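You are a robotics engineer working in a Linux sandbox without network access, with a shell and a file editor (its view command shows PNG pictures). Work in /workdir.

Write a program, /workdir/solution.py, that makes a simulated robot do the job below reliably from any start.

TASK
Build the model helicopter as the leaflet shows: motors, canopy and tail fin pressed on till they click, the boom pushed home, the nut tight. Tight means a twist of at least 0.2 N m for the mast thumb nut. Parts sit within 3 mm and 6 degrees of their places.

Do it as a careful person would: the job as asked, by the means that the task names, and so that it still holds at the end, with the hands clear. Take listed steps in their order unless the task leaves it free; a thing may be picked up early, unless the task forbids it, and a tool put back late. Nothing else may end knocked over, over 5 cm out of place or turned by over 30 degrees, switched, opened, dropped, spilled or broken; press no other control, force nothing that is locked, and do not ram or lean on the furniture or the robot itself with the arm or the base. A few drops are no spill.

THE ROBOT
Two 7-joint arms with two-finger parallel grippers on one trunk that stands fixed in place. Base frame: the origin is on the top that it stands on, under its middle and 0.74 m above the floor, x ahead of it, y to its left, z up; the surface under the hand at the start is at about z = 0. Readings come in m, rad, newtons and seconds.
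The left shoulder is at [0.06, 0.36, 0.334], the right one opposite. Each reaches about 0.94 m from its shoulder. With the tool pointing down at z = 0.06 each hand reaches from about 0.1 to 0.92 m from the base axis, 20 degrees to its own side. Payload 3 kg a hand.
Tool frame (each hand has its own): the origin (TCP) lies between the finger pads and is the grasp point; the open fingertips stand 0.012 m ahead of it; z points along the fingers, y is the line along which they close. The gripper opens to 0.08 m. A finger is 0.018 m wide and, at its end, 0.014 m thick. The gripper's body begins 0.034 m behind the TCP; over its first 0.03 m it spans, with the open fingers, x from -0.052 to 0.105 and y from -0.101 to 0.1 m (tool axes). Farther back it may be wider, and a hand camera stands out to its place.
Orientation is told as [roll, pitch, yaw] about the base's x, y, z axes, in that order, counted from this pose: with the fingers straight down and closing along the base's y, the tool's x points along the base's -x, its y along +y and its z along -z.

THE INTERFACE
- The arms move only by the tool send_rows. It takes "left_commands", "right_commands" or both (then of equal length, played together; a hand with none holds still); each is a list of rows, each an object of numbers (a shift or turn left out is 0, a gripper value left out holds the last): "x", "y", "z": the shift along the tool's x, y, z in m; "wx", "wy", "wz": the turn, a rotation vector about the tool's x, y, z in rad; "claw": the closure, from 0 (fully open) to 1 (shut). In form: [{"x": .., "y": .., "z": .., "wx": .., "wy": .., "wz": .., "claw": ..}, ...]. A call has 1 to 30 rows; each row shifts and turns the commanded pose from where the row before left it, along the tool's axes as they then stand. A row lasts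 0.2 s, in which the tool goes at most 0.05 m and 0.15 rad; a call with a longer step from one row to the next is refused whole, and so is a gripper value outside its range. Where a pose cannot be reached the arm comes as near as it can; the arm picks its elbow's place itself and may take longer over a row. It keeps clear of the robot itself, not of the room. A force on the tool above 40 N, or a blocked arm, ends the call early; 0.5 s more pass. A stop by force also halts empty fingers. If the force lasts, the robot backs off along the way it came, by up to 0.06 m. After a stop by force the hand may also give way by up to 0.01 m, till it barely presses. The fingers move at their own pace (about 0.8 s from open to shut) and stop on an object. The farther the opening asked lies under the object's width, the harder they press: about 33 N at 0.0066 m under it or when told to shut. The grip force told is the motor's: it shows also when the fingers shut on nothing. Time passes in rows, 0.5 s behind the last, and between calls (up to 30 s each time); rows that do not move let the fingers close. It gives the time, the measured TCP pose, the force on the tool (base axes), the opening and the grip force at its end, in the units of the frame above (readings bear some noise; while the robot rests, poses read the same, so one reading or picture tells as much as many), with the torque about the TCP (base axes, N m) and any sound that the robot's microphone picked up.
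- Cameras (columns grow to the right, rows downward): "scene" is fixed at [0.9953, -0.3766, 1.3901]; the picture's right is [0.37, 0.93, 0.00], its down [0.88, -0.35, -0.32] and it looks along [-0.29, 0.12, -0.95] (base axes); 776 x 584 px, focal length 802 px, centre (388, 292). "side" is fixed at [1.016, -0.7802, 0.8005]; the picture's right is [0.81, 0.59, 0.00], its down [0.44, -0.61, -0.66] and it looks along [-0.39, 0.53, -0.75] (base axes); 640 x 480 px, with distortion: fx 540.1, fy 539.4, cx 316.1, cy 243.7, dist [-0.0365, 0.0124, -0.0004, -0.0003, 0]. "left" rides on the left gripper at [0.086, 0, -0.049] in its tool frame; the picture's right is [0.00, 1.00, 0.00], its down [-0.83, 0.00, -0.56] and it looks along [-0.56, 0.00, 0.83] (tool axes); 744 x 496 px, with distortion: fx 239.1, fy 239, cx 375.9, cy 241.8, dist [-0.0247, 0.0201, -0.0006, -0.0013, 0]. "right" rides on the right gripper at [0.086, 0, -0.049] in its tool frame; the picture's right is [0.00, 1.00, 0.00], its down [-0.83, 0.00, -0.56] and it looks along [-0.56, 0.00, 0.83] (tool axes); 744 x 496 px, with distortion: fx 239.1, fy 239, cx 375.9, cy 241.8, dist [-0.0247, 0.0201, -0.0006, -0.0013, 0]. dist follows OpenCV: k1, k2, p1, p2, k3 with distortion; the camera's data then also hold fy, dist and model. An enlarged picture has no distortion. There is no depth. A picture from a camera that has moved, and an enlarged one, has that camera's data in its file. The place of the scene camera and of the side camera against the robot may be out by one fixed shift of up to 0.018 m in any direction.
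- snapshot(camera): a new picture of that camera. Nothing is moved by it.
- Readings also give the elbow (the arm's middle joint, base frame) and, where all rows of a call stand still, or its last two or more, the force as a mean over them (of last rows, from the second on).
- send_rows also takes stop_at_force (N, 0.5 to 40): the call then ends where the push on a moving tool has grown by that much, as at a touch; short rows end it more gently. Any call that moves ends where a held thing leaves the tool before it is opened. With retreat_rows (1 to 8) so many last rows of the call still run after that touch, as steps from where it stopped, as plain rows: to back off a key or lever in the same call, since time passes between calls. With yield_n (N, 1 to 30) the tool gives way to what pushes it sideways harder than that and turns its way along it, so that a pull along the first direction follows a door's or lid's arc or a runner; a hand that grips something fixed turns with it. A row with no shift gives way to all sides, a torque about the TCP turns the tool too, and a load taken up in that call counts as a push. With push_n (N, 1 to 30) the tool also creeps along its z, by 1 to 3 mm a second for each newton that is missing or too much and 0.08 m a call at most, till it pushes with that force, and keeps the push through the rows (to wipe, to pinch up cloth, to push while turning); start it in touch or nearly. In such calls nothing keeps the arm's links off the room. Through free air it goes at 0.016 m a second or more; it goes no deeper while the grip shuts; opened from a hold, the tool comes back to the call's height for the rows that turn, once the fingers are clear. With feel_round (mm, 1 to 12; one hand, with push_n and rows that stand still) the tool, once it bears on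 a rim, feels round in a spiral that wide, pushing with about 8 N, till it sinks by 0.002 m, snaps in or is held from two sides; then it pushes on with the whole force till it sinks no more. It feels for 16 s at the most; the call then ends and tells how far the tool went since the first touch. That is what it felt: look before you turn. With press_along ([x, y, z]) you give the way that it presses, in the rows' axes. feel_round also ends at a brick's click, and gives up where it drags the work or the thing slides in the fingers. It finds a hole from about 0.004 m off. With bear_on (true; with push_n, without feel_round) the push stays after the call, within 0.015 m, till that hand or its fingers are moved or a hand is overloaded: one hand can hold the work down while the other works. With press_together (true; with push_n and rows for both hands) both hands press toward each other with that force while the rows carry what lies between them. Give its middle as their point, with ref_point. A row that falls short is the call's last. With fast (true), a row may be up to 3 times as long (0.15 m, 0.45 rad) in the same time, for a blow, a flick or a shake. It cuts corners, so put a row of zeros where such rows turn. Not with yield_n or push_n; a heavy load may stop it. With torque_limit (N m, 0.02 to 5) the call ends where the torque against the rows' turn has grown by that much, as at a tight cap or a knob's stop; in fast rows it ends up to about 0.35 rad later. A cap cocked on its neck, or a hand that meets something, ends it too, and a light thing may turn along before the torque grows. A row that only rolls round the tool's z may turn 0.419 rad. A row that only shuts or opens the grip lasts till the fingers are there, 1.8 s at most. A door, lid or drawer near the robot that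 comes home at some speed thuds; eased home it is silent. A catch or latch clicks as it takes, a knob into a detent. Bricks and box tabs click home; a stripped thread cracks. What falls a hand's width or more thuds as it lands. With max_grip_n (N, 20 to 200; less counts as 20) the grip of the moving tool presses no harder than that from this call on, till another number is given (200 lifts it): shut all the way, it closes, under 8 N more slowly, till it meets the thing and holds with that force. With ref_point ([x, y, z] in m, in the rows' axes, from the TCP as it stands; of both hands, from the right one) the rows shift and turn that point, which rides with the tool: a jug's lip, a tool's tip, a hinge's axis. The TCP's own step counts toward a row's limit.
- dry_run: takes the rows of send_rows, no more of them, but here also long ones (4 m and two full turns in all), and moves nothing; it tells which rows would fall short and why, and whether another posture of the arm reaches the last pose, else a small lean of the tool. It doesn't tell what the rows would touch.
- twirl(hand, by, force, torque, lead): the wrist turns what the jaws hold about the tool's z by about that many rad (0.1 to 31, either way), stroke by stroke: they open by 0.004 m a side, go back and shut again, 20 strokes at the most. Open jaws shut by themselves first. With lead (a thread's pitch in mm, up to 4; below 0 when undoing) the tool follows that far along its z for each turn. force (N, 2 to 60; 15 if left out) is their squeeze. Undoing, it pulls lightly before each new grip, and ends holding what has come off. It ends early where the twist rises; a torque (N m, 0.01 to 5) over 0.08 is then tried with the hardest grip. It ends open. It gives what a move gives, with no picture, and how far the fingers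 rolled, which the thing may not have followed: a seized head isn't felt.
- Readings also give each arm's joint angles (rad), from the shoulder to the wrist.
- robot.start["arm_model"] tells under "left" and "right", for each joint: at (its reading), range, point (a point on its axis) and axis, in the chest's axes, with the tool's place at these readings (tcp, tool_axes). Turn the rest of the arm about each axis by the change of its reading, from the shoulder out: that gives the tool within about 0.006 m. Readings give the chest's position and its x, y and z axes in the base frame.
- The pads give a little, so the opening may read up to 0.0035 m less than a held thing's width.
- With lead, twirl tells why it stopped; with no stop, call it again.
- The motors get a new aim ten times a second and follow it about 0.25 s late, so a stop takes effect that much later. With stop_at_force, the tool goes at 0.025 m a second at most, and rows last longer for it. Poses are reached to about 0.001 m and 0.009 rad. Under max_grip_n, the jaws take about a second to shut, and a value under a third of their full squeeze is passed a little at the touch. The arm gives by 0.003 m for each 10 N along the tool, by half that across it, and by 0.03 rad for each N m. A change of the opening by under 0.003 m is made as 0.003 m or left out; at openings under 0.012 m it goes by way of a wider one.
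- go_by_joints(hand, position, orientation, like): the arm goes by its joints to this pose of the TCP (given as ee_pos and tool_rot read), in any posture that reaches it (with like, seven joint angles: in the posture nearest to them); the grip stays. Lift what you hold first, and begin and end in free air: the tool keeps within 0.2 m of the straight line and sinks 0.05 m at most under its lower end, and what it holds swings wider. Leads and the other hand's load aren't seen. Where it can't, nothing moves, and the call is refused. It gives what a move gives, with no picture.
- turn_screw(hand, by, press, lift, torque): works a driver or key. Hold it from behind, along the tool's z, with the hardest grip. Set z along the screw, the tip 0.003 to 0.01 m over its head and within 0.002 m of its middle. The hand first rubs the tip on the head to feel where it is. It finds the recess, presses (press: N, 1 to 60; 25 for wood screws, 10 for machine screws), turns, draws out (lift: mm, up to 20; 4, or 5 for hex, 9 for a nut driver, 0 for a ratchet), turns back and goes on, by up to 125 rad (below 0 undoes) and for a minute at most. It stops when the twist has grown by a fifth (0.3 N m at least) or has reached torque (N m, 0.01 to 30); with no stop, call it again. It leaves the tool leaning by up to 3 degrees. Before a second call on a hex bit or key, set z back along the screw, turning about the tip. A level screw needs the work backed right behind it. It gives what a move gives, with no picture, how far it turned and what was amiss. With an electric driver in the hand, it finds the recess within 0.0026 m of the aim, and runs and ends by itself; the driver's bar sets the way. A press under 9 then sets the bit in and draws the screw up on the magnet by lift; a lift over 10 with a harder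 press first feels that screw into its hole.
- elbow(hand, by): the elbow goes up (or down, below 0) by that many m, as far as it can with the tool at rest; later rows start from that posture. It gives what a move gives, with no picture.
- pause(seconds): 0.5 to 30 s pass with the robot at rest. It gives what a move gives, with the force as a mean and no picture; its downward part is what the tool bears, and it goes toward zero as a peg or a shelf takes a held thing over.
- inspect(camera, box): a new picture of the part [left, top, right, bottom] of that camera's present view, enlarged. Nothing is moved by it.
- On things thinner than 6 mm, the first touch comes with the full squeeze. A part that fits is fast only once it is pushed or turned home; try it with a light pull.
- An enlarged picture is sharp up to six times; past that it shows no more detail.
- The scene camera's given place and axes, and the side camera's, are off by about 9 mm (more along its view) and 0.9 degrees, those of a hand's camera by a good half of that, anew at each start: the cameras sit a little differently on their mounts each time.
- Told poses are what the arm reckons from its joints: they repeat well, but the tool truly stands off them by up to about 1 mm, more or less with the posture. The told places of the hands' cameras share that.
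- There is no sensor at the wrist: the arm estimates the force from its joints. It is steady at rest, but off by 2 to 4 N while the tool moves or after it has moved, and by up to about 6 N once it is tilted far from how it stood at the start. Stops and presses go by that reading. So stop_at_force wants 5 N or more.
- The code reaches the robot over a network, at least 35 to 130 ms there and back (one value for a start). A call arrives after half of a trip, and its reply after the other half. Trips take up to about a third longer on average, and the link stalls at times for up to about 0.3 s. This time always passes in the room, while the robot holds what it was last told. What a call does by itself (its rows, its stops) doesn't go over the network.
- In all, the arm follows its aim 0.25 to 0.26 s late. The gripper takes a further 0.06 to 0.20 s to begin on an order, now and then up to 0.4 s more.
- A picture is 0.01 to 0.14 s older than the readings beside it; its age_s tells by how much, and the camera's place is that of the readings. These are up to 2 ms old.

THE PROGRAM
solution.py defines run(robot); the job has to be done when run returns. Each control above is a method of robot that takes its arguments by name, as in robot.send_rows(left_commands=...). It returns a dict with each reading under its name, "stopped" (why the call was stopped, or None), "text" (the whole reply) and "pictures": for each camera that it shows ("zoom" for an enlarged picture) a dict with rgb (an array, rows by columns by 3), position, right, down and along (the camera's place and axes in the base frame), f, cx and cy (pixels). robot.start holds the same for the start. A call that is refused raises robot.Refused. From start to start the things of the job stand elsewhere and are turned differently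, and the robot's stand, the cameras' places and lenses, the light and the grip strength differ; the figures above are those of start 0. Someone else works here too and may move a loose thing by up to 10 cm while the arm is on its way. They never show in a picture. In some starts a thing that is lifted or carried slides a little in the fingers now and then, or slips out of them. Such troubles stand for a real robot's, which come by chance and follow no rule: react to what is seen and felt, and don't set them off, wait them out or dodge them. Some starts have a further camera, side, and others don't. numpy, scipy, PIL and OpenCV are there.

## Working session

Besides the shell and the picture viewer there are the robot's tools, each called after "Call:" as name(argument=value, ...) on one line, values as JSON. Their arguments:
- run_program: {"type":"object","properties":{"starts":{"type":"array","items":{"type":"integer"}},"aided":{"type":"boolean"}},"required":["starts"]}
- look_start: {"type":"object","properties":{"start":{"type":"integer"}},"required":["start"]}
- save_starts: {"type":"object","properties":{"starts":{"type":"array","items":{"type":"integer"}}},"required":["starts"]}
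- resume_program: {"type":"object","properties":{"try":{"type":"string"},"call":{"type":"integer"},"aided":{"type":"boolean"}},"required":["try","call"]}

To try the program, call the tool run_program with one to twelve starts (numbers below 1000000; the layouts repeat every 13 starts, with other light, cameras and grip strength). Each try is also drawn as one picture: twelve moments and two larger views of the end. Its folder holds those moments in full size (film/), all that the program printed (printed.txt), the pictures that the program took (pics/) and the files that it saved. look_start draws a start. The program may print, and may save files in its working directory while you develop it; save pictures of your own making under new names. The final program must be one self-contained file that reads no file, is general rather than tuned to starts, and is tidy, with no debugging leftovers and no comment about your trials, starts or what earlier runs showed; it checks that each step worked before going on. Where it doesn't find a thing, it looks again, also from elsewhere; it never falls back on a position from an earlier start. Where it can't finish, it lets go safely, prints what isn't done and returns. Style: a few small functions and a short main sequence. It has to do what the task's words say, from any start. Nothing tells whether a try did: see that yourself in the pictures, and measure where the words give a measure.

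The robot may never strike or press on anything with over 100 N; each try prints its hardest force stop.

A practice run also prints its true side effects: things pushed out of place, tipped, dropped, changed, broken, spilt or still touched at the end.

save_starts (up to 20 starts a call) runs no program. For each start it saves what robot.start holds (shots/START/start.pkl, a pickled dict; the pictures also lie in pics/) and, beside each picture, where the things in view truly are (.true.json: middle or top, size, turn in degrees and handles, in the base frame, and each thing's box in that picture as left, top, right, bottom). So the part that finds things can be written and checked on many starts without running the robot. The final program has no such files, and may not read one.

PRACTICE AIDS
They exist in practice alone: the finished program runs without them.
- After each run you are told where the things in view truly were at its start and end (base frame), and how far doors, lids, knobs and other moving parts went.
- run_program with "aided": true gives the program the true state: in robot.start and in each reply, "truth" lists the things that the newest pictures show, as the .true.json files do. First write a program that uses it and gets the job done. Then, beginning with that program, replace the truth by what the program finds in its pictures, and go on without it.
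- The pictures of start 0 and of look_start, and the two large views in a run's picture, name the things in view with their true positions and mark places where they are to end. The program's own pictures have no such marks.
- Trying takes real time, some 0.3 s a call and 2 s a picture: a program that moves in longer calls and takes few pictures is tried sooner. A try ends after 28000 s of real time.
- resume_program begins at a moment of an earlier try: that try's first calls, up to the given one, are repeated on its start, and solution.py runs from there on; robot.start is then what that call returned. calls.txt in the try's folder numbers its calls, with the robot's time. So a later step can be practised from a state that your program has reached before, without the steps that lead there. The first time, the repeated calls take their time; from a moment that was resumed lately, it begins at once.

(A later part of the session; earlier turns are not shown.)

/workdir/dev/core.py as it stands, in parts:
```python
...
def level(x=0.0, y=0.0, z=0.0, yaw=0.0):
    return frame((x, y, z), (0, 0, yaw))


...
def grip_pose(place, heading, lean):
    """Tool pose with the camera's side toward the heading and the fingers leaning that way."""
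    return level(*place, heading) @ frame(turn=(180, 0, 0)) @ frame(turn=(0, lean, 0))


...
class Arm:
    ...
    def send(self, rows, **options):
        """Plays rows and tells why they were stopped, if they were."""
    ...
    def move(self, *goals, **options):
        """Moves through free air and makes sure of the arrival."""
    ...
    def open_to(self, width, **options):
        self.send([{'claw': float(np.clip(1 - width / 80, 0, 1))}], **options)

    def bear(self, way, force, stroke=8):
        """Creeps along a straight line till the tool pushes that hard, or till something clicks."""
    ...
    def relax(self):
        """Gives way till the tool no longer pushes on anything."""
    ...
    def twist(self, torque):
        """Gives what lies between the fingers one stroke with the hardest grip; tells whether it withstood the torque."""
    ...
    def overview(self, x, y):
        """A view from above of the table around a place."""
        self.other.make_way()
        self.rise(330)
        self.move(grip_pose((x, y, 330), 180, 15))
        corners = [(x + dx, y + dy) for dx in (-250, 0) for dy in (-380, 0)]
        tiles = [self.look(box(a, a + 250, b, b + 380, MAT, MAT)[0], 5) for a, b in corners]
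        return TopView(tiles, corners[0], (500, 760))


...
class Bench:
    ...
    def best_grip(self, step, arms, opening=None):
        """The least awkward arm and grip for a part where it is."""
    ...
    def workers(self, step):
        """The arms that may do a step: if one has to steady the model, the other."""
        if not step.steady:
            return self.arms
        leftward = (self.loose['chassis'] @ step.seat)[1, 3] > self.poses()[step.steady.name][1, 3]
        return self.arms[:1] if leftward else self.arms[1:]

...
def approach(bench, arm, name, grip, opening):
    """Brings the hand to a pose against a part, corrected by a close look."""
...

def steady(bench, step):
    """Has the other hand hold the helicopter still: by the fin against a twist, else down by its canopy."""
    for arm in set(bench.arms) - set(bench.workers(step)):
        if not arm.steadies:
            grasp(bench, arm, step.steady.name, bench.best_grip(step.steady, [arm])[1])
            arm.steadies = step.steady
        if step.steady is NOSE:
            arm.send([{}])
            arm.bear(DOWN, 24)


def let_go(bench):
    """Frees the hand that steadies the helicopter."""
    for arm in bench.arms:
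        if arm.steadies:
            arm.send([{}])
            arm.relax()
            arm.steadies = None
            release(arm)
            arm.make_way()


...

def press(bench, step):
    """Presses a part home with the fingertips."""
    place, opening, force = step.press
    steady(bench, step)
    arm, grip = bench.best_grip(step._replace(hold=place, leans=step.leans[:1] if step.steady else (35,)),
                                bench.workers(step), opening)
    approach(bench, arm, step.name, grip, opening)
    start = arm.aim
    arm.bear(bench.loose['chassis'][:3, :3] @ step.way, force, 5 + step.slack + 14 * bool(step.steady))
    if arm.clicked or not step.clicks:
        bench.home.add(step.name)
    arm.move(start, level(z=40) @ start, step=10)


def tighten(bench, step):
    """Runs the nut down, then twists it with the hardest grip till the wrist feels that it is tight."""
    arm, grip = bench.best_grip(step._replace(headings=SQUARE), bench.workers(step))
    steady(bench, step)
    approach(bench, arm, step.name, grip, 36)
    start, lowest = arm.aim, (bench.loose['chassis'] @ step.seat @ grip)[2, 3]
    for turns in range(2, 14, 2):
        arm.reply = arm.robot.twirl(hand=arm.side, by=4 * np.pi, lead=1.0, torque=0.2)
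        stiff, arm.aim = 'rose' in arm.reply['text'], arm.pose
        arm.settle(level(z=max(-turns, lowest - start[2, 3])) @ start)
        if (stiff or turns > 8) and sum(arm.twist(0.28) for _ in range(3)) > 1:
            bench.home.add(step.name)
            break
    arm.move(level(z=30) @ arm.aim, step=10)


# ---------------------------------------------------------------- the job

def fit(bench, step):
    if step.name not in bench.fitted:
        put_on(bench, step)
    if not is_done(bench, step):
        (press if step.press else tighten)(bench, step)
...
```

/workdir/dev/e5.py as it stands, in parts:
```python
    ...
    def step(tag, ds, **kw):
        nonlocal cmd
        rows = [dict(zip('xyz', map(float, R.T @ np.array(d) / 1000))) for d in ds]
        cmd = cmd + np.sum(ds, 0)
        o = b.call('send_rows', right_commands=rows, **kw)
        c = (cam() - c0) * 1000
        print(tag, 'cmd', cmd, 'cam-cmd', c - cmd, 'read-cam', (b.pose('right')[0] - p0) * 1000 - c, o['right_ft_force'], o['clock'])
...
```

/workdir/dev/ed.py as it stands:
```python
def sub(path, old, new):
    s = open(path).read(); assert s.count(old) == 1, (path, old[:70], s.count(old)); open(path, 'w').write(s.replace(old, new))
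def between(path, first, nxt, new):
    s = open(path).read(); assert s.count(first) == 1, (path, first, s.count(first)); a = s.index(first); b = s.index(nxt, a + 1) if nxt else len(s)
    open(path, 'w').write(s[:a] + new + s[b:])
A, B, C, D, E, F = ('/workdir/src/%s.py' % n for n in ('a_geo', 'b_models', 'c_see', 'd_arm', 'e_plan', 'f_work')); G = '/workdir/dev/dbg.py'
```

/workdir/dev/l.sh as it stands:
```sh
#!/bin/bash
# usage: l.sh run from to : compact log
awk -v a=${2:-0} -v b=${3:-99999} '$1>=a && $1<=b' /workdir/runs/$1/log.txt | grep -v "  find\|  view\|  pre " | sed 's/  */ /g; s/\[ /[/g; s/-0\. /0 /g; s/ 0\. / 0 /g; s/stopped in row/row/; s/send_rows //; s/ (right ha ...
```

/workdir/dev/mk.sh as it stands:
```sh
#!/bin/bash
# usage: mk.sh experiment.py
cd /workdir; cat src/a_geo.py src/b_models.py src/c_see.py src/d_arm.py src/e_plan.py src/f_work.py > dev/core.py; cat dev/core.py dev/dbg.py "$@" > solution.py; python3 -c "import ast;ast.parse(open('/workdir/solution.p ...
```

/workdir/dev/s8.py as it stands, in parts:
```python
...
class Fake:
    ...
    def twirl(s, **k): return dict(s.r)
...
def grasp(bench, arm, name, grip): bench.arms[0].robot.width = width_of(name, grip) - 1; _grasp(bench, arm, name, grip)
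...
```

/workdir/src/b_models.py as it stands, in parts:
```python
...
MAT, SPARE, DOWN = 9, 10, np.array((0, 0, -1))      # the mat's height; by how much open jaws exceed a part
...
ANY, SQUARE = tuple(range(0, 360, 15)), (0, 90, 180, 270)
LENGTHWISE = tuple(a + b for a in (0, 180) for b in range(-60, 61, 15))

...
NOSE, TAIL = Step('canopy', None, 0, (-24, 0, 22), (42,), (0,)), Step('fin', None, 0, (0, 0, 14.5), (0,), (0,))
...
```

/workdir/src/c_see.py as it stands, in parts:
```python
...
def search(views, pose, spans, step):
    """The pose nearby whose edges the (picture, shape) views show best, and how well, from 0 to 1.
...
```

```bash
cd /workdir; for r in "027_start206 120 200" "027_start208 118 160" "026_start103 148 165" "027_start200 555 565" "026_start18 565 575" "026_start21 66 76"; do echo "-- $r"; dev/l.sh $r 170 | grep -v "fallen\|=====" | head -22; done; grep -c snap runs/027*/log.txt; for s in 200 201 202 203 204 205 206 207 208 209; do awk '/===== fin/{f=1} /===== black/{f=0} f' runs/027_start$s/log.txt | grep "snap\|GAP\|bear 33" | sed 's/  */ /g' | cut -c1-100 | tr '\n' '|'; echo; done
```

```text
-- 027_start206 120 200
 121 170s right {'stop_at_force': 7} [523.6 -444.4 31.6] F [0.2, -0.9, 1.2] open 0.0432 ['row 11: force']
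 124 172s plan ('right head 48 lean 30', 'right head 90 lean 30')
 127 177s fit 19 part:approach battery sh 0.90 d [-0.23 0.09 0.14 0 0 0.59] at [523.21 -444.4 29.88]
 131 182s held battery 23.4 of 23.9 36.7
 133 185s right {} [523.8 -416.8 83.6] F [-0.2, -1.2, -0.9] open 0.0 ['row 5: the held thing left the tool']
 133 185s TROUBLE the battery slipped in the fingers
 159 206s SOUGHT battery [523.27 -433.86 19.03] tilt 0.0 low 9.0 TRUTH ([0.524, -0.434, 0.019], 56.0, 0, [0.009, 0.029])
 161 219s fit 20 part:glance battery sh 0.98 d [0.71 0.11 -0.18 0 0 -0.18] at [523.98 -433.74 8.84]
 162 219s plan ('right head 56 lean 30', 'right head 90 lean 30')
 165 226s fit 21 part:approach battery sh 0.93 d [0.04 -0.31 0.02 0 0 0.41] at [524.02 -434.05 29.87]
 169 231s held battery 23.2 of 23.9 37.1
 172 235s fit 22 model:insert battery sh 0.74 d [0.42 0.2 0.15 0 0. -0.03] at [524.75 -341.72 50.15]
 173 235s fit 23 model:insert battery sh 0.63 d [-0.23 -0.35 -0.01 0 0. 0 ] at [524.52 -342.07 47.03]
 174 237s right {} [524.2 -341.8 80.1] F [0.6, -1.5, 0.4] open 0.0 ['row 5: the held thing left the tool']
 174 237s TROUBLE the battery slipped in the fingers
 199 257s SOUGHT battery [524.33 -352.52 55.93] tilt 12.2 low 41.6 TRUTH ([0.525, -0.353, 0.056], 89.0, 13, [0.041, 0.07])
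-- 027_start208 118 160
 120 158s plan ('right head 49 lean 30', 'right head 90 lean 30')
 123 163s fit 19 part:approach battery sh 0.98 d [-0.05 1.08 0.16 0 0 -0.42] at [499.22 -441.27 30.15]
 130 170s held battery 23.2 of 23.9 29.5
 131 171s right {} [498.6 -441.3 59.6] F [-2.9, -3.0, -3.6] open 0.0 ['row 4: the held thing left the tool']
 131 171s TROUBLE the battery slipped in the fingers
 156 189s SOUGHT battery [497.8 -440.45 19.03] tilt 0.0 low 9.0 TRUTH ([0.5, -0.44, 0.019], 46.0, 0, [0.009, 0.029])
 158 203s fit 20 part:glance battery sh 0.94 d [1.27 0.48 -0.2 0 0 -0.59] at [499.06 -439.97 8.83]
 159 203s plan ('right head 46 lean 30', 'right head 90 lean 30')
-- 026_start103 148 165
 149 214s right {'stop_at_force': 7} [514.8 -438.6 30.7] F [0.1, 0.5, 0.3] open 0.0432 ['row 11: force']
 152 217s plan ('right head 50 lean 30', 'right head 90 lean 30')
 155 222s fit 20 part:approach battery sh 0.93 d [-0.07 0.14 0.05 0 0 0.33] at [513.71 -438.03 30.17]
 159 227s held battery 23.4 of 23.9 33.3
 161 230s right {} [512.2 -383.4 91.2] F [-1.0, 2.3, 0.1] open 0.0 ['row 8: the held thing left the tool']
 161 230s TROUBLE the battery slipped in the fingers
-- 027_start200 555 565
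 555 714s plan ('right head 165 lean 0', 'right head 165 lean 0')
 558 720s fit 93 part:approach nut sh 0.66 d [2.11 1.35 -0.05 0 0. 0 ] at [701.95 -39.64 22.4 ]
 562 725s held nut 20.6 of 22.0 32.0
 563 726s right {} [702. -40.2 53.2] F [1.0, -0.6, -1.4] open 0.0 ['row 3: the held thing left the tool']
 563 726s TROUBLE the nut slipped in the fingers
-- 026_start18 565 575
 571 732s held nut 20.9 of 22.0 28.2
 573 735s right {} [691. -70.1 153.5] F [-0.1, 1.5, 0.7] open 0.0 ['row 5: the held thing left the tool']
 573 735s TROUBLE the nut slipped in the fingers
-- 026_start21 66 76
 68 99s fit 10 part:approach blue motor sh 0.71 d [0.73 0.74 -0.07 0 0 0 ] at [715.18 -45.41 36.33]
 72 104s held blue motor 17.1 of 18.0 32.1
 74 111s right {} [603.4 24.9 139.2] F [0.9, 1.9, -2.0] open 0.0 ['heard: thud', 'row 23: the held thing left the tool']
 74 111s TROUBLE the blue motor slipped in the fingers
runs/027_start200/log.txt:4
runs/027_start201/log.txt:4
runs/027_start202/log.txt:4
runs/027_start203/log.txt:4
runs/027_start204/log.txt:4
runs/027_start205/log.txt:4
runs/027_start206/log.txt:4
runs/027_start207/log.txt:4
runs/027_start208/log.txt:4
runs/027_start209/log.txt:4
 424 542s GAP 0.9 lateral [-0.07 -0.21 0.86] F [0.0, -0.6, 1.7]| 444 559s send_rows left {} [556.1 34.5 72.3] F [-1.2, -1.0, 20.7] open 0.0082 ['heard: snap']| 444 559s bear 33 left [556.1 34.5 72.3] F [-1.2 -0.3 19.1] aim [-2.85 1.25 -9.39] True|
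 437 568s GAP 0.8 lateral [-0.13 -0.12 0.76] F [-0.2, -0.5, 1.4]| 458 587s send_rows left {} [509.2 -21.4 72. ] F [-0.2, -1.1, 23.3] open 0.0081 ['heard: snap']| 458 587s bear 33 left [509.2 -21.4 72. ] F [ 1.9 -1.7 22. ] aim [ -2.16 2.76 -11.06] True|
 420 537s GAP 0.5 lateral [ 0.35 -0.39 0.55] F [0.0, 1.2, 0.9]| 440 554s send_rows left {} [506.7 -27.8 72.1] F [0.5, -0.3, 19.7] open 0.0081 ['heard: snap']| 440 554s bear 33 left [506.7 -27.8 72.1] F [-0.9 -2.8 19.2] aim [-2.44 2.15 -9.71] True|
 442 620s GAP 0.6 lateral [0.22 1.02 0.59] F [1.0, 3.8, 0.8]| 461 637s send_rows left {} [574.3 210.1 72.8] F [2.2, 1.8, 15.0] open 0.008 ['heard: snap']| 461 637s bear 33 left [574.3 210.1 72.8] F [ 0.7 0.2 16.9] aim [-2.68 0.98 -7.98] True|
 409 511s GAP 0.7 lateral [0.16 0.38 0.71] F [-0.3, 1.4, 2.9]| 429 528s send_rows left {} [511.6 -12.9 72.2] F [-0.2, 0.9, 18.6] open 0.0078 ['heard: snap']| 429 528s bear 33 left [511.6 -12.9 72.2] F [ 0.7 1.2 16.6] aim [-2.21 0.92 -7.26] True|
 417 546s GAP 0.4 lateral [-0.11 -0.37 0.36] F [0.0, -2.4, 1.9]| 433 561s send_rows left {} [507.3 -15.8 73.4] F [-1.1, 0.2, 10.5] open 0.0079 ['heard: snap']| 433 561s bear 33 left [507.3 -15.8 73.4] F [ 0.5 0.5 11. ] aim [-1.35 1.51 -5.61] True|
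 479 639s GAP 0.6 lateral [-0.07 -0.5 0.55] F [1.1, -0.6, 0.5]| 501 659s send_rows left {} [525.3 -35.8 72.7] F [0.6, -1.1, 15.3] open 0.0078 ['heard: snap']| 501 659s bear 33 left [525.3 -35.8 72.7] F [ 1.1 0.2 17. ] aim [-2.12 1.06 -7.98] True|
 419 576s GAP 0.6 lateral [ 0.24 -0.16 0.6 ] F [0.7, 0.3, 0.2]| 438 594s send_rows left {} [513.5 -19.3 73.1] F [0.0, -2.4, 12.7] open 0.0084 ['heard: snap']| 438 594s bear 33 left [513.5 -19.3 73.1] F [-1.4 -0.7 12.5] aim [-1.29 1.7 -6.27] True|
 453 580s GAP 1.0 lateral [ 0.25 -0.78 1.02] F [-1.5, -2.9, 1.9]| 473 597s send_rows left {} [495.3 -30.5 71.7] F [-1.0, -0.1, 22.4] open 0.008 ['heard: snap']| 473 597s bear 33 left [495.3 -30.5 71.7] F [-0.8 -0.9 19.9] aim [ -2.05 2.1 -10.56] True|
 401 547s GAP 0.6 lateral [0.13 0.14 0.63] F [2.7, -1.2, 1.9]| 419 563s send_rows left {} [510.3 -14.7 72.5] F [2.6, 0.5, 17.4] open 0.008 ['heard: snap']| 419 563s bear 33 left [510.3 -14.7 72.5] F [ 2.7 0.8 16.6] aim [-1.92 1.05 -8.28] True|
```

```bash
cd /workdir; cat > dev/t3.py <<'E'
import sys,re,glob,collections,numpy as np
D=collections.defaultdict(list); S=collections.Counter()
for run in sorted(glob.glob('/workdir/runs/0[23][0-9]_*')):
    try: L=open(run+'/log.txt').read().split('\n')
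    except: continue
    if run.split('/')[-1][:3]<'024': continue
    for i,l in enumerate(L):
        m=re.search(r'load:insert (.*) sh (\S+) d \[(.*?)\]',l)
        if m:
            v=np.array(m.group(3).split(),float); D[m.group(1)].append(v)
            if abs(v[0])>2.2 or abs(v[2])>2.2 or abs(v[4])>3 or float(m.group(2))<0.45: print(run[-12:],l[:4],m.group(1),m.group(2),v)
        if 'slipped' in l and 'TROUBLE' in l and not any('DROP' in x for x in L[i-3:i]): S[l.split('the ')[1].split(' slipped')[0]]+=1
np.set_printoptions(suppress=True,precision=2)
for k,v in D.items(): print(k,len(v),np.mean(v,0)[[0,2,4]],np.std(v,0)[[0,2,4]])
print(S)
E
python3 dev/t3.py; grep -h "slipped\|left the tool" runs/02[1-3]*/log.txt runs/02[1-3]*/printed.txt 2>/dev/null | grep TROUBLE | sed 's/.*TROUBLE//' | sort | uniq -c
```

```text
s/024_start0  209 white gear 0.60 [ 0.4  -0.41  1.58 -0.11 -3.58  0.51]
s/024_start1  210 white gear 0.38 [-0.36  0.03 -0.4   0.01  1.51  0.09]
s/024_start1  234 grey gear 0.55 [-0.33  0.03 -2.42  0.01  0.13  0.2 ]
s/024_start1  488 yellow rotor 0.28 [14.68  0.58 -1.21  0.02 -1.54  2.34]
s/024_start2  210 white gear 0.57 [ 0.45 -0.22  1.79 -0.06 -4.5   0.26]
s/024_start4  337 boom 0.59 [-1.36  0.    2.1  -0.02  3.01  0.95]
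s/024_start8   47 red motor 0.55 [ 3.26  0.27 -2.04  0.05  2.4  -0.08]
s/024_start8   58 red motor 0.71 [-1.45  0.09 -2.88  0.01  1.35  0.88]
s/024_start8   67 red motor 0.74 [-0.88  0.06 -2.83 -0.    0.2   0.37]
s/024_start8  239 white gear 0.43 [-1.96 -0.22 -4.27 -0.04  3.29 -0.05]
s/024_start8  244 white gear 0.33 [-0.18 -0.25 -0.68 -0.14  1.74  0.35]
s/024_start8  249 white gear 0.28 [-0.54 -0.11 -0.77 -0.09  2.64 -0.06]
s/025_start0   50 red motor 0.38 [ 0.29 -0.02  0.33 -0.04  0.99 -0.31]
s/025_start0   87 blue motor 0.35 [-0.2  -0.01  0.02 -0.01  0.02 -0.12]
s/025_start0  214 white gear 0.43 [-0.04 -0.01 -0.13 -0.01 -0.03  0.09]
s/025_start0  238 grey gear 0.35 [-0.8  -0.   -0.19 -0.    0.44 -0.03]
s/025_start0  266 swash plate 0.40 [-0.5  -0.01 -0.15 -0.02 -0.03 -0.31]
s/025_start0  275 swash plate 0.27 [-0.08 -0.01 -0.86 -0.   -0.64  2.73]
s/025_start0  284 swash plate 0.21 [ 0.08  0.   -0.4  -0.01  0.34  3.34]
s/025_start0  325 swash plate 0.44 [-0.06 -0.01 -1.13 -0.01 -0.49  0.15]
s/025_start0  521 black rotor 0.31 [11.41  0.16 -0.27  0.   -2.16  0.84]
025_start100   92 blue motor 0.43 [-0.46 -0.02  0.24 -0.03  0.57  0.16]
s/025_start4  271 grey gear 0.43 [-0.49  0.01 -0.82  0.01 -0.37 -0.08]
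s/025_start4  533 yellow rotor 0.26 [ 5.69  0.25 -1.32  0.01  0.75  2.68]
s/025_start4  537 yellow rotor 0.39 [ 0.24  0.01  0.84 -0.01 -2.11  2.92]
s/025_start4  545 yellow rotor 0.34 [-0.07 -0.    0.15 -0.    0.17  0.51]
s/025_start4  549 yellow rotor 0.38 [ 0.01 -0.   -0.36 -0.    0.33  0.03]
s/025_start4  555 yellow rotor 0.38 [-0.15 -0.    0.05 -0.01  0.53  0.61]
s/025_start4  559 yellow rotor 0.70 [-4.58 -0.28  1.98 -0.02  1.    3.52]
s/025_start8  159 battery 0.70 [-0.   -0.   -4.38  0.    0.62  0.25]
s/025_start8  230 white gear 0.27 [-0.15 -0.01 -1.05 -0.01 -0.41  0.02]
s/025_start8  261 grey gear 0.31 [-0.25 -0.   -0.27 -0.01  0.3  -0.02]
026_start103  114 blue motor 0.67 [ 0.44  0.3  -3.86  0.07  0.83  0.  ]
026_start104  175 blue motor 0.37 [ 0.19  0.02  0.38 -0.02  2.9  -0.  ]
026_start104  769 sleeve 0.61 [1.7  0.56 3.58 0.01 1.98 0.  ]
/026_start18  269 grey gear 0.89 [ 0.07 -0.24 -2.6  -0.   -0.24 -0.  ]
/026_start18  548 balance bar 0.74 [ 1.06 -0.16  2.41  0.01  0.51 -0.2 ]
/026_start21  118 blue motor 0.74 [ 1.11  0.18 -2.4  -0.06 -0.22 -0.  ]
027_start204  559 nut 0.53 [-2.32 -0.14 -0.95  0.    0.23 -0.  ]
027_start207  496 sleeve 0.52 [ 1.   -0.23  3.22 -0.02  0.54  0.  ]
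red motor 31 [-0.17 -0.51  0.81] [0.82 0.98 0.39]
blue motor 29 [-0.11 -0.51  0.72] [0.51 0.95 0.54]
battery 28 [-0.47 -1.01 -0.42] [0.6  0.95 0.82]
canopy 28 [-0.05  0.73 -0.12] [0.39 0.78 0.26]
white gear 29 [-0.16 -0.1  -0.05] [0.49 1.01 1.5 ]
grey gear 26 [-0.18  0.02 -0.09] [0.33 1.05 0.57]
swash plate 29 [-0.05 -0.25 -0.32] [0.34 0.58 0.41]
boom 25 [0.04 0.49 0.4 ] [0.52 0.64 0.63]
fin 22 [0.25 0.42 0.47] [0.61 0.65 1.07]
black rotor 20 [ 0.7  -0.6   0.62] [2.51 0.5  0.83]
sleeve 21 [0.14 0.77 0.35] [0.53 1.11 0.53]
yellow rotor 24 [1.09 0.2  0.4 ] [3.22 0.68 0.88]
balance bar 18 [0.36 1.14 0.01] [0.43 0.55 0.7 ]
nut 20 [-0.77 -0.39 -0.61] [0.66 0.57 0.4 ]
Counter({'battery': 5, 'nut': 2, 'blue motor': 1})
      1  the right arm did not get where it should (stopped in row 4 (right hand): the held thing left the tool; the commanded pose is now the measured one)
      1  the right arm did not get where it should (stopped in row 5 (right hand): the held thing left the tool; the commanded pose is now the measured one)
```

```bash
cd /workdir; export OMP_NUM_THREADS=1 OPENBLAS_NUM_THREADS=1; cat > /tmp/e4.py <<'E'
exec(open('/workdir/dev/ed.py').read())
sub(D, "        self.move(grip_pose((x, y, 330), 180, 15))\n", "        self.move(grip_pose((x, y, 330), 180, 15))\n        self.send([{}])\n")
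sub(B, "LENGTHWISE = tuple(a + b for a in (0, 180) for b in range(-60, 61, 15))", "LENGTHWISE = (0, 45, 135, 180, 225, 315)")
between(F, "def steady(bench, step):", "def let_go(", '''def steady(bench, step):
    """Has the other hand keep the helicopter still: held down by its canopy, or with its fin loosely between the pads."""
    for arm in set(bench.arms) - set(bench.workers(step)):
        if not arm.steadies:
            grasp(bench, arm, step.steady.name, bench.best_grip(step.steady, [arm])[1])
            arm.steadies = step.steady
        if step.steady is NOSE:
            arm.send([{}])
            arm.bear(DOWN, 24)
        else:
            arm.open_to(17)


''')
between(F, "def press(bench, step):", "# ---------------------------------------------------------------- the job", '''def press(bench, step):
    """Presses a part home with the fingertips; shut on the fin's blade, they also set it straight."""
    place, opening, force = step.press
    steady(bench, step)
    arm, grip = bench.best_grip(step._replace(hold=place, leans=step.leans[:1] if step.steady else (35,)),
                                bench.workers(step), opening)
    approach(bench, arm, step.name, grip, opening)
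    start = arm.aim
    if step.name == 'fin':
        arm.open_to(0)
    arm.bear(bench.loose['chassis'][:3, :3] @ step.way, force, 5 + step.slack + 14 * bool(step.steady))
    if arm.clicked or not step.clicks:
        bench.home.add(step.name)
    if step.name == 'fin':
        arm.relax()
        arm.open_to(opening + 5)
    arm.move(start, level(z=40) @ start, step=10)


def tighten(bench, step):
    """Runs the nut down, then twists it with the hardest grip till the wrist feels that it is tight."""
    arm, grip = bench.best_grip(step._replace(headings=SQUARE), bench.workers(step))
    steady(bench, step)
    stiff = False
    for turns in range(0, 16, 2):
        approach(bench, arm, step.name, grip, 36)
        if (stiff or turns > 9) and sum(arm.twist(0.28) for _ in range(3)) > 1:
            bench.home.add(step.name)
            break
        arm.reply = arm.robot.twirl(hand=arm.side, by=4 * np.pi, lead=1.0, torque=0.2)
        stiff, arm.aim = 'rose' in arm.reply['text'], arm.pose
        bench.fitted[step.name][2, 3] = max(step.seat[2, 3], bench.fitted[step.name][2, 3] - 2)
    arm.move(level(z=30) @ arm.aim, step=10)


''')
E
python3 /tmp/e4.py; dev/mk.sh; cat dev/s8.py; (for k in 0 2 4 6 8 10; do echo "K $k"; python3 dev/s8.py $k 2>&1 | grep -A1 "== .*rotor\|== bal\|Error\|TROUBLE" | grep -v "^--\|==" ; done > /tmp/b0.txt) & (for k in 1 3 5 7 9 11; do echo "K $k"; python3 dev/s8.py $k 2>&1 | grep -A1 "== .*rotor\|== bal\|Error\|TROUBLE" | grep -v "^--\|==" ; done > /tmp/b1.txt); wait; cat /tmp/b0.txt /tmp/b1.txt | tr -d "'" | sed 's/ lean 42//g; s/  plan//' | tr '\n' ' ' | sed 's/K /\nK /g'; rm -f state_*.pkl
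```

```text
# offline: the whole sequence with an ideal robot; usage s8.py K [lying]
import sys, time, pickle
argv = sys.argv[1:]
exec(open('solution.py').read())
class Fake:
    class Refused(Exception): pass
    def __init__(s, k):
        s.start = pickle.load(open(f'shots/{k}/start.pkl', 'rb')); s.r = {a: b for a, b in s.start.items() if a != 'pictures'}; s.r.update(stopped=None, text='heard: snap rose', clock=0); s.T = {}; s.rows = 0
    def dry_run(s, **k): return dict(text='every row is in reach')
    def twirl(s, **k): return dict(s.r)
    def send_rows(s, left_commands=None, right_commands=None, **o):
        side, rows = ('left', left_commands) if left_commands else ('right', right_commands); arm = s.b.arms[side == 'right']
        T = frame(1000 * np.array(s.r[side + '_ee_pos'])); T[:3, :3] = Rotation.from_euler('xyz', s.r[side + '_tool_rot']).as_matrix() * (-1, 1, -1)
        for r in rows:
            v = np.array([r.get(a, 0) for a in ('x', 'y', 'z', 'wx', 'wy', 'wz')]); assert norm(v[:3]) <= .05 and norm(v[3:]) <= .15, v
            T = T @ frame(v[:3] * 1000, np.degrees(v[3:]))
            if 'claw' in r: s.r[side + '_opening'] = .08 * (1 - r['claw']) if r['claw'] < 1 else s.width / 1000
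            if arm.part and s.trace is not None: s.trace.append(T[:3, 3])
        s.rows += len(rows); s.r[side + '_ee_pos'] = T[:3, 3] / 1000; s.r[side + '_tool_rot'] = Rotation.from_matrix(T[:3, :3] * (-1, 1, -1)).as_euler('xyz')
        return dict(s.r, stopped='torque' if 'torque_limit' in o else None)
def measure(arm, what, bodies, pose, *a):
    class P: tool = arm.pose
    return pose, P
_grasp = grasp
def grasp(bench, arm, name, grip): bench.arms[0].robot.width = width_of(name, grip) - 1; _grasp(bench, arm, name, grip)
def bench_of(k):
    S = pickle.load(open(f'runs/020_start{k}/S.pkl', 'rb')); f = Fake(k); b = f.b = Bench(f); f.trace = None; f.width = 0
    for arm in b.arms:
        arm.overview = lambda x, y, a=arm: TopView([Picture(d, p) for d, p, _ in S['tiles'][a.side]], (x - 250, y - 380), (500, 760))
        arm.bear = lambda *a, arm=arm: setattr(arm, 'clicked', True)
    b.survey(0); return b
if __name__ == '__main__':
    quiet = say; say = lambda *a: a[0].startswith(('  plan', '  grip', '  spot', 'TROUBLE')) and print(*a)
    t = time.time(); b = bench_of(argv[0]); f = b.arms[0].robot; print('survey %.0fs' % (time.time() - t)); NOW['calls'] = 'x'
    rng = np.random.default_rng(0)
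    for st in STEPS:
        if len(argv) > 1 and PARTS[st.name].radius < 55 and st.name != 'swash plate':
            keep = dict(b.loose), dict(b.fitted), set(b.home); res = []; loud, say = say, lambda *a: None
            for n in range(int(argv[1])):
                p = PARTS[st.name]; obs = cKDTree(b.obstacles(st.name)[:, :2])
                while True:
                    T = at_rest(p, b.board @ level(*rng.uniform((-100, -200), (140, 200)), 0, rng.uniform(0, 360)) @ frame(turn=(90, 0, 0) if p.period else (0, -90, 0)))
                    if obs.query(apply(T, p.points[::9])[:, :2])[0].min() > 6: break
                b.loose[st.name] = T; t = time.time(); direct = bool(b.plan(st))
                try: fit(b, st); res.append('D' if direct else 'R')
                except Trouble as e: res.append('x:' + str(e)[:14])
                for a in b.arms: a.part = a.steadies = None
                b.loose, b.fitted, b.home = dict(keep[0]), dict(keep[1]), set(keep[2])
            say = loud; print(st.name, res, flush=True)
        t = time.time(); f.rows = 0; f.trace = []; print('==', st.name); fit(b, st)
        if len(argv) == 1: print('   %.1fs rows %d' % (time.time() - t, f.rows), ' '.join('%.0f' % p[2] for p in f.trace[3:60]))

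K 0  (right head 45, right head 135)  (right head 180, right head 90)  (right head 135, right head 135) 
K 2  (right head 46, right head 135)  (right head 46, right head 135)  (right head 135, right head 135) 
K 4  (right head 46, right head 136)  (right head 46, right head 136)  (right head 136, right head 136) 
K 6  (right head 45, right head 135)  (right head 180, right head 90)  (right head 135, right head 135) 
K 8  (right head 180, right head 90)  (right head 45, right head 135)  (right head 135, right head 135) 
K 10  (right head 46, right head 135)  (right head 180, right head 90)  (right head 135, right head 135) 
K 1  (right head 46, right head 136)  (right head 181, right head 91)  (right head 135, right head 136) 
K 3  (right head 46, right head 135)  (right head 45, right head 135)  (right head 135, right head 135) 
K 5  (right head 46, right head 136)  (right head 46, right head 136)  (right head 135, right head 136) 
K 7  (right head 45, right head 135)  (right head 180, right head 90)  (right head 135, right head 135) 
K 9  (right head 45, right head 134)  (right head 134, right head 224)  (right head 134, right head 134) 
K 11  (right head 45, right head 134)  (right head 45, right head 134)  (right head 134, right head 134) 
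```

```bash
cd /workdir; ls; ls src dev; wc -l src/*.py solution.py dev/core.py; cat dev/mk.sh
```

```text
dev
m.png
m0.png
m1.png
old
pics
runs
shots
solution.py
src
start0
dev:
c1.py
c2.py
c3.py
c4.py
c5.py
c6.py
c7.py
c8.py
c9.py
core.py
d1.py
d2.py
d3.py
dbg.py
e1.py
e2.py
e3.py
e4.py
e5.py
ed.py
geo.py
l.sh
lib.py
mk.sh
mont.py
p_ch.pkl
p_ch2.pkl
p_f.pkl
r0.py
s1.py
s10.py
s2.py
s3.py
s4.py
s5.py
s6.py
s7.py
s8.py
s9.py
show.py
t1.py
t2.py
t3.py
t4.py
t5.py
v.py
w1.py
x0.py
x1.py
x10.py
x11.py
x12.py
x2.py
x3.py
x4.py
x5.py
x6.py
x7.py
x8.py
x9.py
y1.py
y2.py
y3.py
y4.py

src:
a_geo.py
b_models.py
c_see.py
d_arm.py
e_plan.py
f_work.py
   130 src/a_geo.py
   162 src/b_models.py
   237 src/c_see.py
   235 src/d_arm.py
   219 src/e_plan.py
   324 src/f_work.py
  1416 solution.py
  1307 dev/core.py
  4030 total
#!/bin/bash
# usage: mk.sh experiment.py
cd /workdir; cat src/a_geo.py src/b_models.py src/c_see.py src/d_arm.py src/e_plan.py src/f_work.py > dev/core.py; cat dev/core.py dev/dbg.py "$@" > solution.py; python3 -c "import ast;ast.parse(open('/workdir/solution.py').read())"
```

```bash
cd /workdir; cat src/a_geo.py src/b_models.py
```

```text
"""Builds the model helicopter. Lengths are in mm, angles in degrees, forces in N."""
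import contextlib
import functools
import itertools
import re
from typing import NamedTuple

import cv2
import numpy as np
from numpy.linalg import inv, norm
from scipy.ndimage import maximum_filter1d
from scipy.spatial import cKDTree
from scipy.spatial.transform import Rotation


class Trouble(Exception):
    """A step did not work."""


# ---------------------------------------------------------------- geometry

def frame(place=(0, 0, 0), turn=(0, 0, 0)):
    """Pose from a place and a rotation vector."""
    pose = np.eye(4)
    pose[:3, :3] = Rotation.from_rotvec(turn, degrees=True).as_matrix()
    pose[:3, 3] = place
    return pose


def level(x=0.0, y=0.0, z=0.0, yaw=0.0):
    return frame((x, y, z), (0, 0, yaw))


def turn_of(pose):
    return Rotation.from_matrix(pose[:3, :3]).as_rotvec(degrees=True)


def yaw_of(pose):
    return np.degrees(np.arctan2(pose[1, 0], pose[0, 0]))


def apply(pose, points):
    return (np.reshape(points, (-1, 3)) @ pose[:3, :3].T + pose[:3, 3]).reshape(np.shape(points))


def unit(vectors):
    return vectors / (norm(vectors, axis=-1, keepdims=True) + 1e-12)


def grid(spans, step):
    return np.array(list(itertools.product(*(np.arange(-(s // step), s // step + 1) * step for s in spans))), float)


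def batches(values):
    return np.array_split(values, len(values) // 500 + 1)


def lathe(profile, x=0, y=0, sides=32):
    """Upright body of revolution from (radius, height) pairs."""
    a = np.arange(sides) * 2 * np.pi / sides
    return np.array([np.c_[x + r * np.cos(a), y + r * np.sin(a), np.full(sides, z)] for r, z in profile])


def rod(profile, y=0, z=0):
    """Body of revolution along x from (radius, x) pairs."""
    return lathe(profile, y, z, 12)[..., [2, 0, 1]]


def disc(radius, z, x=0):
    return lathe([(radius, z), (radius, z + 0.02)], x)


def prism(outline, low, high, axis=2):
    return np.array([np.insert(np.array(outline, float), axis, end, axis=1) for end in (low, high)])


def box(x0, x1, y0, y1, z0, z1):
    return prism([(x0, y0), (x1, y0), (x1, y1), (x0, y1)], z0, z1)


class Shape:
    """A union of convex bodies, each a stack of outlines, with points on its edges within reach of its origin."""

    def __init__(self, bodies, step=1.0, reach=np.inf):
        self.bodies, self.hulls, edges = bodies, [], []
        for corner in bodies:
            ahead, sides = np.roll(corner, -1, 1), corner.shape[1]
            caps = np.repeat(unit(np.cross(corner, ahead).sum(1))[:, None], sides, 1)
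            walls = unit(np.cross(ahead[1:] - corner[:-1], corner[1:] - ahead[:-1]))
            normal = np.concatenate([caps[:1], walls, caps[-1:]])
            outward = np.concatenate([corner[:1], corner]) - corner.mean((0, 1))
            normal *= np.sign((outward * normal).sum(-1, keepdims=True))
            edges += [np.stack([corner, ahead, normal[:-1], normal[1:]], 2),
                      np.stack([corner[:-1], corner[1:], normal[1:-1], np.roll(normal[1:-1], 1, 1)], 2)]
            planes = normal.reshape(-1, 3)[sides - 1:1 - sides]
            self.hulls.append((planes, (corner.reshape(-1, 3) @ planes.T).max(0)))
        edges = np.concatenate([e.reshape(-1, 4, 3) for e in edges])
        counts = np.ceil((norm(edges[:, 1] - edges[:, 0], axis=1) - 0.1) / step).clip(0).astype(int)
        share = np.concatenate([(np.arange(n) + 0.5) / n for n in counts if n])[:, None]
        edges = np.repeat(edges, counts, 0)
        points = edges[:, 0] * (1 - share) + edges[:, 1] * share
        self.points, edges = (values[norm(points, axis=1) < reach] for values in (points, edges))
        self.tangents, self.faces = unit(edges[:, 1] - edges[:, 0]), edges[:, 2:]
        self.sharp = (self.faces[:, 0] * self.faces[:, 1]).sum(1) < 0.8
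        self.corners = np.concatenate([body.reshape(-1, 3) for body in bodies])
        self.radius = norm(self.points, axis=1).max()

    def lowest(self, pose):
        return apply(pose, self.corners)[:, 2].min()

    def distance(self, points):
        """How far the nearest of the points stays away."""
        return min((points @ planes.T - offsets).max(1).min() for planes, offsets in self.hulls)

    def hides(self, points, eye):
        hidden = np.zeros(len(points), bool)
        for planes, offsets in self.hulls:
            rate = (eye - points) @ planes.T
            cross = (offsets - 0.1 - points @ planes.T) / np.where(rate == 0, 1e-9, rate)
            hidden |= np.where(rate < 0, cross, 0).max(1) < np.where(rate >= 0, cross, 1).min(1).clip(max=1)
        return hidden

    def outline(self, pose, eye, others=()):
        """Points and tangents of the edges that show from the eye, with other (shape, pose) in the way."""
        facing = ((apply(inv(pose), eye) - self.points)[:, None] * self.faces).sum(2) > 0
        shown = np.flatnonzero((facing[:, 0] != facing[:, 1]) | (self.sharp & facing[:, 0]))
        for shape, at in [(self, pose), *others]:
            shown = shown[~shape.hides(apply(inv(at) @ pose, self.points[shown]), apply(inv(at), eye))]
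        return apply(pose, self.points[shown]), self.tangents[shown] @ pose[:3, :3].T


# ---------------------------------------------------------------- the hand and the kit

CAMERA = frame((86, 0, -49)) @ frame(turn=(0, -34.23, 0)) @ level(yaw=90)


def fingers(opening):
    def section(x, y0, y1, z):
        return [(-x, y0, z), (x, y0, z), (x, y1, z), (-x, y1, z)]
    pad = [(-8.7, -5.7), (8.7, -5.7), (8.7, 9.7), (5.95, 11.86), (-5.95, 11.86), (-8.7, 9.7)]
    root = [(11.64, -33), (11.64, -24), (12.64, -23), (16.5, -23), (17.54, -24), (17.54, -33)]
    bodies = [prism(pad, 0, 9.53, 1), prism(pad, 9.53, 14.44, 1), prism(root, -10.41, 10.41, 0),
              np.array([section(8.7, 8.19, 15.74, -5.7), section(10.41, 17.54, 25.34, -22.68)]),
              box(-10.41, 10.41, 17.54, 25.33, -33, -22.68)]
    return [(body + (0, opening / 2, 0)) * (1, side, 1) for body in bodies for side in (1, -1)]


HAND = [box(-20, 20, -101, 101, -60, -34), box(-32, 32, -103, 103, -100, -60), box(-53, -30, -16, 16, -81, -46),
        prism([(92.7, -50.5), (107.9, -71), (89.1, -83), (74.2, -63.9)], -12.5, 12.5, 1),
        prism([(78, -69.6), (82, -78), (30.7, -98), (27, -90)], -6, 6, 1),
        lathe([(46, -150), (46, -100)], sides=12), lathe([(90, -300), (135, -230), (135, -180), (70, -125)], sides=12)]


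# Colours against the mat's, as logarithms of brightness, red over green and blue over green.
BLACK, GREY, WHITE, GREEN = (-0.38, 0.11, 0.1), (0.29, 0.1, 0.1), (0.77, 0.12, 0.07), (0.14, -0.42, -0.31)
RED, BLUE, YELLOW, BRASS = (-0.3, 0.95, 0.02), (-0.05, -0.35, 0.6), (0.43, 0.27, -0.8), (-0.15, 0.36, -0.85)
SCARLET = (-0.18, 1.12, 0.05)


class Part(Shape):
    """A shape whose colour shows on its painted bodies, or on its flanks when it has fallen over.

    It looks the same again after a turn by period (0 if round); rests is how far above the mat it is laid out.
    """

    def __init__(self, colour, period, painted, plain=(), rests=0, flanks=()):
        super().__init__([*painted, *plain])
        self.colour, self.period, self.painted, self.rests = np.array(colour), period, painted, rests
        self.paint = np.concatenate([0.7 * body.reshape(-1, 3) + 0.3 * body.mean((0, 1)) for body in flanks or painted])


def hub(radius, height):
    return [lathe([(radius, 0), (radius, height - 0.5), (radius - 0.5, height)]), disc(3.3, height)]


def gear(colour):
    return Part(colour, 0, [lathe([(31, 0), (31, 4)])], hub(9, 14))


def motor(colour, top):
    return Part(colour, 0, [lathe([(9, 13.7), (9, 27.2), (8.2, 28)])],
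                [lathe([(9, 0), (9, 13.7)]), lathe([(4.2, top - 7), (4.2, top)])])


def rotor(colour, hand):
    pieces = ([(9, 4.6), (30, 5.4), (30, -7), (9, -4.6)],
              [(30, 5.4), (50, 15), (143, 9), (148, -4), (145, -7), (52, -9.4), (30, -7)])
    blades = [prism(np.array(piece) * (end, end * hand), 0.5, 3) for piece in pieces for end in (1, -1)]
    return Part(colour, 180, blades, hub(9, 16))


def canopy():
    a = np.radians(np.linspace(0, 180, 19))
    across, up = np.sign(np.cos(a)) * np.abs(np.cos(a)) ** 0.57, np.abs(np.sin(a)) ** 0.57
    sections = zip((0, 12, 24, 38, 52, 64, 74, 84), (24, 24.5, 24.5, 24, 23, 20.6, 15.7, 2.5),
                   (41.5, 42.6, 42, 39, 33, 28, 20, 4))
    shell = np.array([np.c_[np.full(19, -x), width * across, height * up] for x, width, height in sections])
    under = 0.97 * shell + 0.03 * shell.mean((0, 1))
    return Part(SCARLET, 360, [under[:3], under[5:]], [shell])


def battery():
    a = np.radians(np.arange(15, 180, 30))
    ball = apply(level(yaw=15), lathe(2.1 * np.c_[np.sin(a), -np.cos(a)], sides=12))
    return Part(GREEN, 180, [ball + np.sign(ball) * (20, 10, 8) + (0, 0, 10)])


PARTS = {
    'chassis': Part(BLACK, 360, [box(-112, 87, -24, 24, 28, 32)], [
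        box(51, 87, -9.5, 9.5, 32, 51), box(87, 87.02, -5.1, 5.1, 36.3, 46.7),
        lathe([(11, 32), (9, 62)]), lathe([(3, 62), (3, 188), (2, 189)]),
        box(-101.9, -99.7, -15.1, 15.1, 32, 38), box(-54.3, -52.1, -15.1, 15.1, 32, 38),
        box(-101.9, -52.1, -15.1, -12.9, 32, 38), box(-101.9, -52.1, 12.9, 15.1, 32, 38),
        *(lathe([(12.5, 32), (12.5, 44)], x) for x in (-36, 36)), *(disc(10.5, 44, x) for x in (-36, 36)),
        *(rod([(2.6, -80), (2.6, 90)], y, 2.6) for y in (-42, 42))]),
    'black rotor': rotor(BLACK, -1), 'yellow rotor': rotor(YELLOW, 1),
    'boom': Part(WHITE, 360, [box(0, 190, -4.9, 4.9, 0, 9.6), *(
        prism([(127, 0), (145, 0), (153, 32 * end), (143, 32 * end)], 9.6, 11.6) for end in (1, -1))],
        [lathe([(2.5, 9.6), (2.5, 17), (1.5, 18)], 180)], rests=12),
    'canopy': canopy(),
    'white gear': gear(WHITE), 'grey gear': gear(GREY),
    'balance bar': Part(BLACK, 180, [
        hub(8, 14)[0], *(rod([(4, 66 * end), (4, 82 * end), (2, 84 * end)], 0, 4) for end in (1, -1))],
        [disc(3.3, 14), rod([(1.2, -66), (1.2, 66)], 0, 4)]),
    'battery': battery(),
    'swash plate': Part(BLUE, 90, [lathe([(15, 0), (15, 6)])], hub(9, 14) + [
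        lathe([(1.5, 6), (1.5, 9)], x, y, 12) for x, y in ((12, 0), (0, 12), (-12, 0), (0, -12))]),
    'blue motor': motor(BLUE, 48), 'red motor': motor(RED, 35),
    'nut': Part(BRASS, 0, [lathe([(11, 0), (11, 12.5)])],
                [lathe([(9.8, 12.5), (9.2, 15.1), (7.5, 17.3), (4.9, 19), (1.7, 19.9)])]),
    'fin': Part(RED, 360, [lathe([(7, 0), (7, 11)]), prism([(-7, 11), (8.5, 11), (19, 42), (8, 42)], -1.8, 1.8, 1)]),
    'sleeve': Part(WHITE, 0, [disc(6, 26)], hub(6.5, 26), flanks=hub(6.5, 26)[:1]),
}
MAT, SPARE, DOWN = 9, 10, np.array((0, 0, -1))      # the mat's height; by how much open jaws exceed a part
BOARD = Shape([box(-165 + rim, 165 - rim, -420 + rim, 420 - rim, 0, 0.02) for rim in (0, 8)], 4)

ANY, SQUARE = tuple(range(0, 360, 15)), (0, 90, 180, 270)
LENGTHWISE = (0, 45, 135, 180, 225, 315)


class Step(NamedTuple):
    """How a part is held, and where it goes in the chassis frame (x toward the tail, z up the mast)."""
    name: str
    seat: np.ndarray
    depth: float                # from the first touch to the seat
    hold: tuple                 # the grasp point, in the part's frame
    leans: tuple = (42,)
    headings: tuple = ANY       # of the hand against the part
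    way: tuple = (0, 0, -1)     # in which the part goes on
    slack: float = 3.5          # how far short of its seat it may stop when it has gone on properly
    press: tuple = ()           # the tool's place, opening and force for pressing it home
    clicks: bool = False
    steady: 'Step' = None       # what the other hand holds meanwhile
    tip: tuple = (0, 0, 0)      # turns the axes of leans and headings against the part's


def on_mast(name, height, hold, yaw=0, **more):
    return Step(name, level(z=height, yaw=yaw), 189 - height, (0, 0, hold), **more)


BOOM = level(55, 0, 36.7) @ frame(turn=(0, 0.7, 0))
NOSE, TAIL = Step('canopy', None, 0, (-24, 0, 22), (42,), (0,)), Step('fin', None, 0, (0, 0, 14.5), (0,), (0,))
STEPS = [
    Step('red motor', level(-36, 0, 32), 12, (0, 0, 27.5), (20, 30), press=((0, 0, 46), 10.5, 33), clicks=True),
    Step('blue motor', level(36, 0, 32), 12, (0, 0, 27.5), (20, 30), press=((0, 0, 46), 10.5, 33), clicks=True),
    Step('battery', level(-77, 0, 32), 6, (0, 0, 21), (30, 45), (0, 180), slack=3, press=((3, 0, 37.5), 0, 14)),
    Step('canopy', level(-50.7, 0, 32), 20, (-26, 0, 22), (15, 30), (0, 180), slack=4.5,
         press=((-16, 0, 60), 0, 33), clicks=True),
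    on_mast('white gear', 62, 19.7), on_mast('grey gear', 76, 19.7), on_mast('swash plate', 89.7, 15),
    Step('boom', BOOM, 32, (100, 0, 5), (0, 15), (0, 180), (-1, 0, 0), 20, ((204, 0, 11), 0, 32), steady=NOSE),
    Step('fin', BOOM @ level(180, 0, 9.6), 8, (0, 0, 14.5), (0, 15), (0, 180), slack=4.5,
         press=((0, 0, 25.5), 7.5, 33), clicks=True, steady=NOSE),
    on_mast('black rotor', 103.5, 19, headings=LENGTHWISE), on_mast('sleeve', 119.4, 22),
    on_mast('yellow rotor', 145.3, 19, headings=LENGTHWISE),
    on_mast('balance bar', 161.2, 20, 90, headings=LENGTHWISE),
    on_mast('nut', 177, 13.5, leans=(0,), slack=8.5, steady=TAIL),
]


def width_of(name, grip):
    """The part's width between the pads, with the tool at the given pose against it; infinite if they miss it."""
    x, y, z = apply(inv(grip), PARTS[name].points).T
    between = y[(np.abs(x) < 8) & (z > -6) & (z < 11)]
    return np.ptp(between) if len(between) > 10 and abs(between.min() + between.max()) < 6 else np.inf


def at_rest(part, pose):
    """The nearest pose in which the part stands or lies flat on the mat."""
    axis, middle = np.abs(pose[2, :3]).argmax(), apply(pose, part.points.mean(0))
    upward = pose[:3, axis] * np.sign(pose[2, axis])
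    pose = frame(middle, unit(np.cross(DOWN, upward)) * np.degrees(np.arccos(min(1, upward[2])))) @ frame(-middle) @ pose
    return level(z=MAT - part.lowest(pose)) @ pose
```

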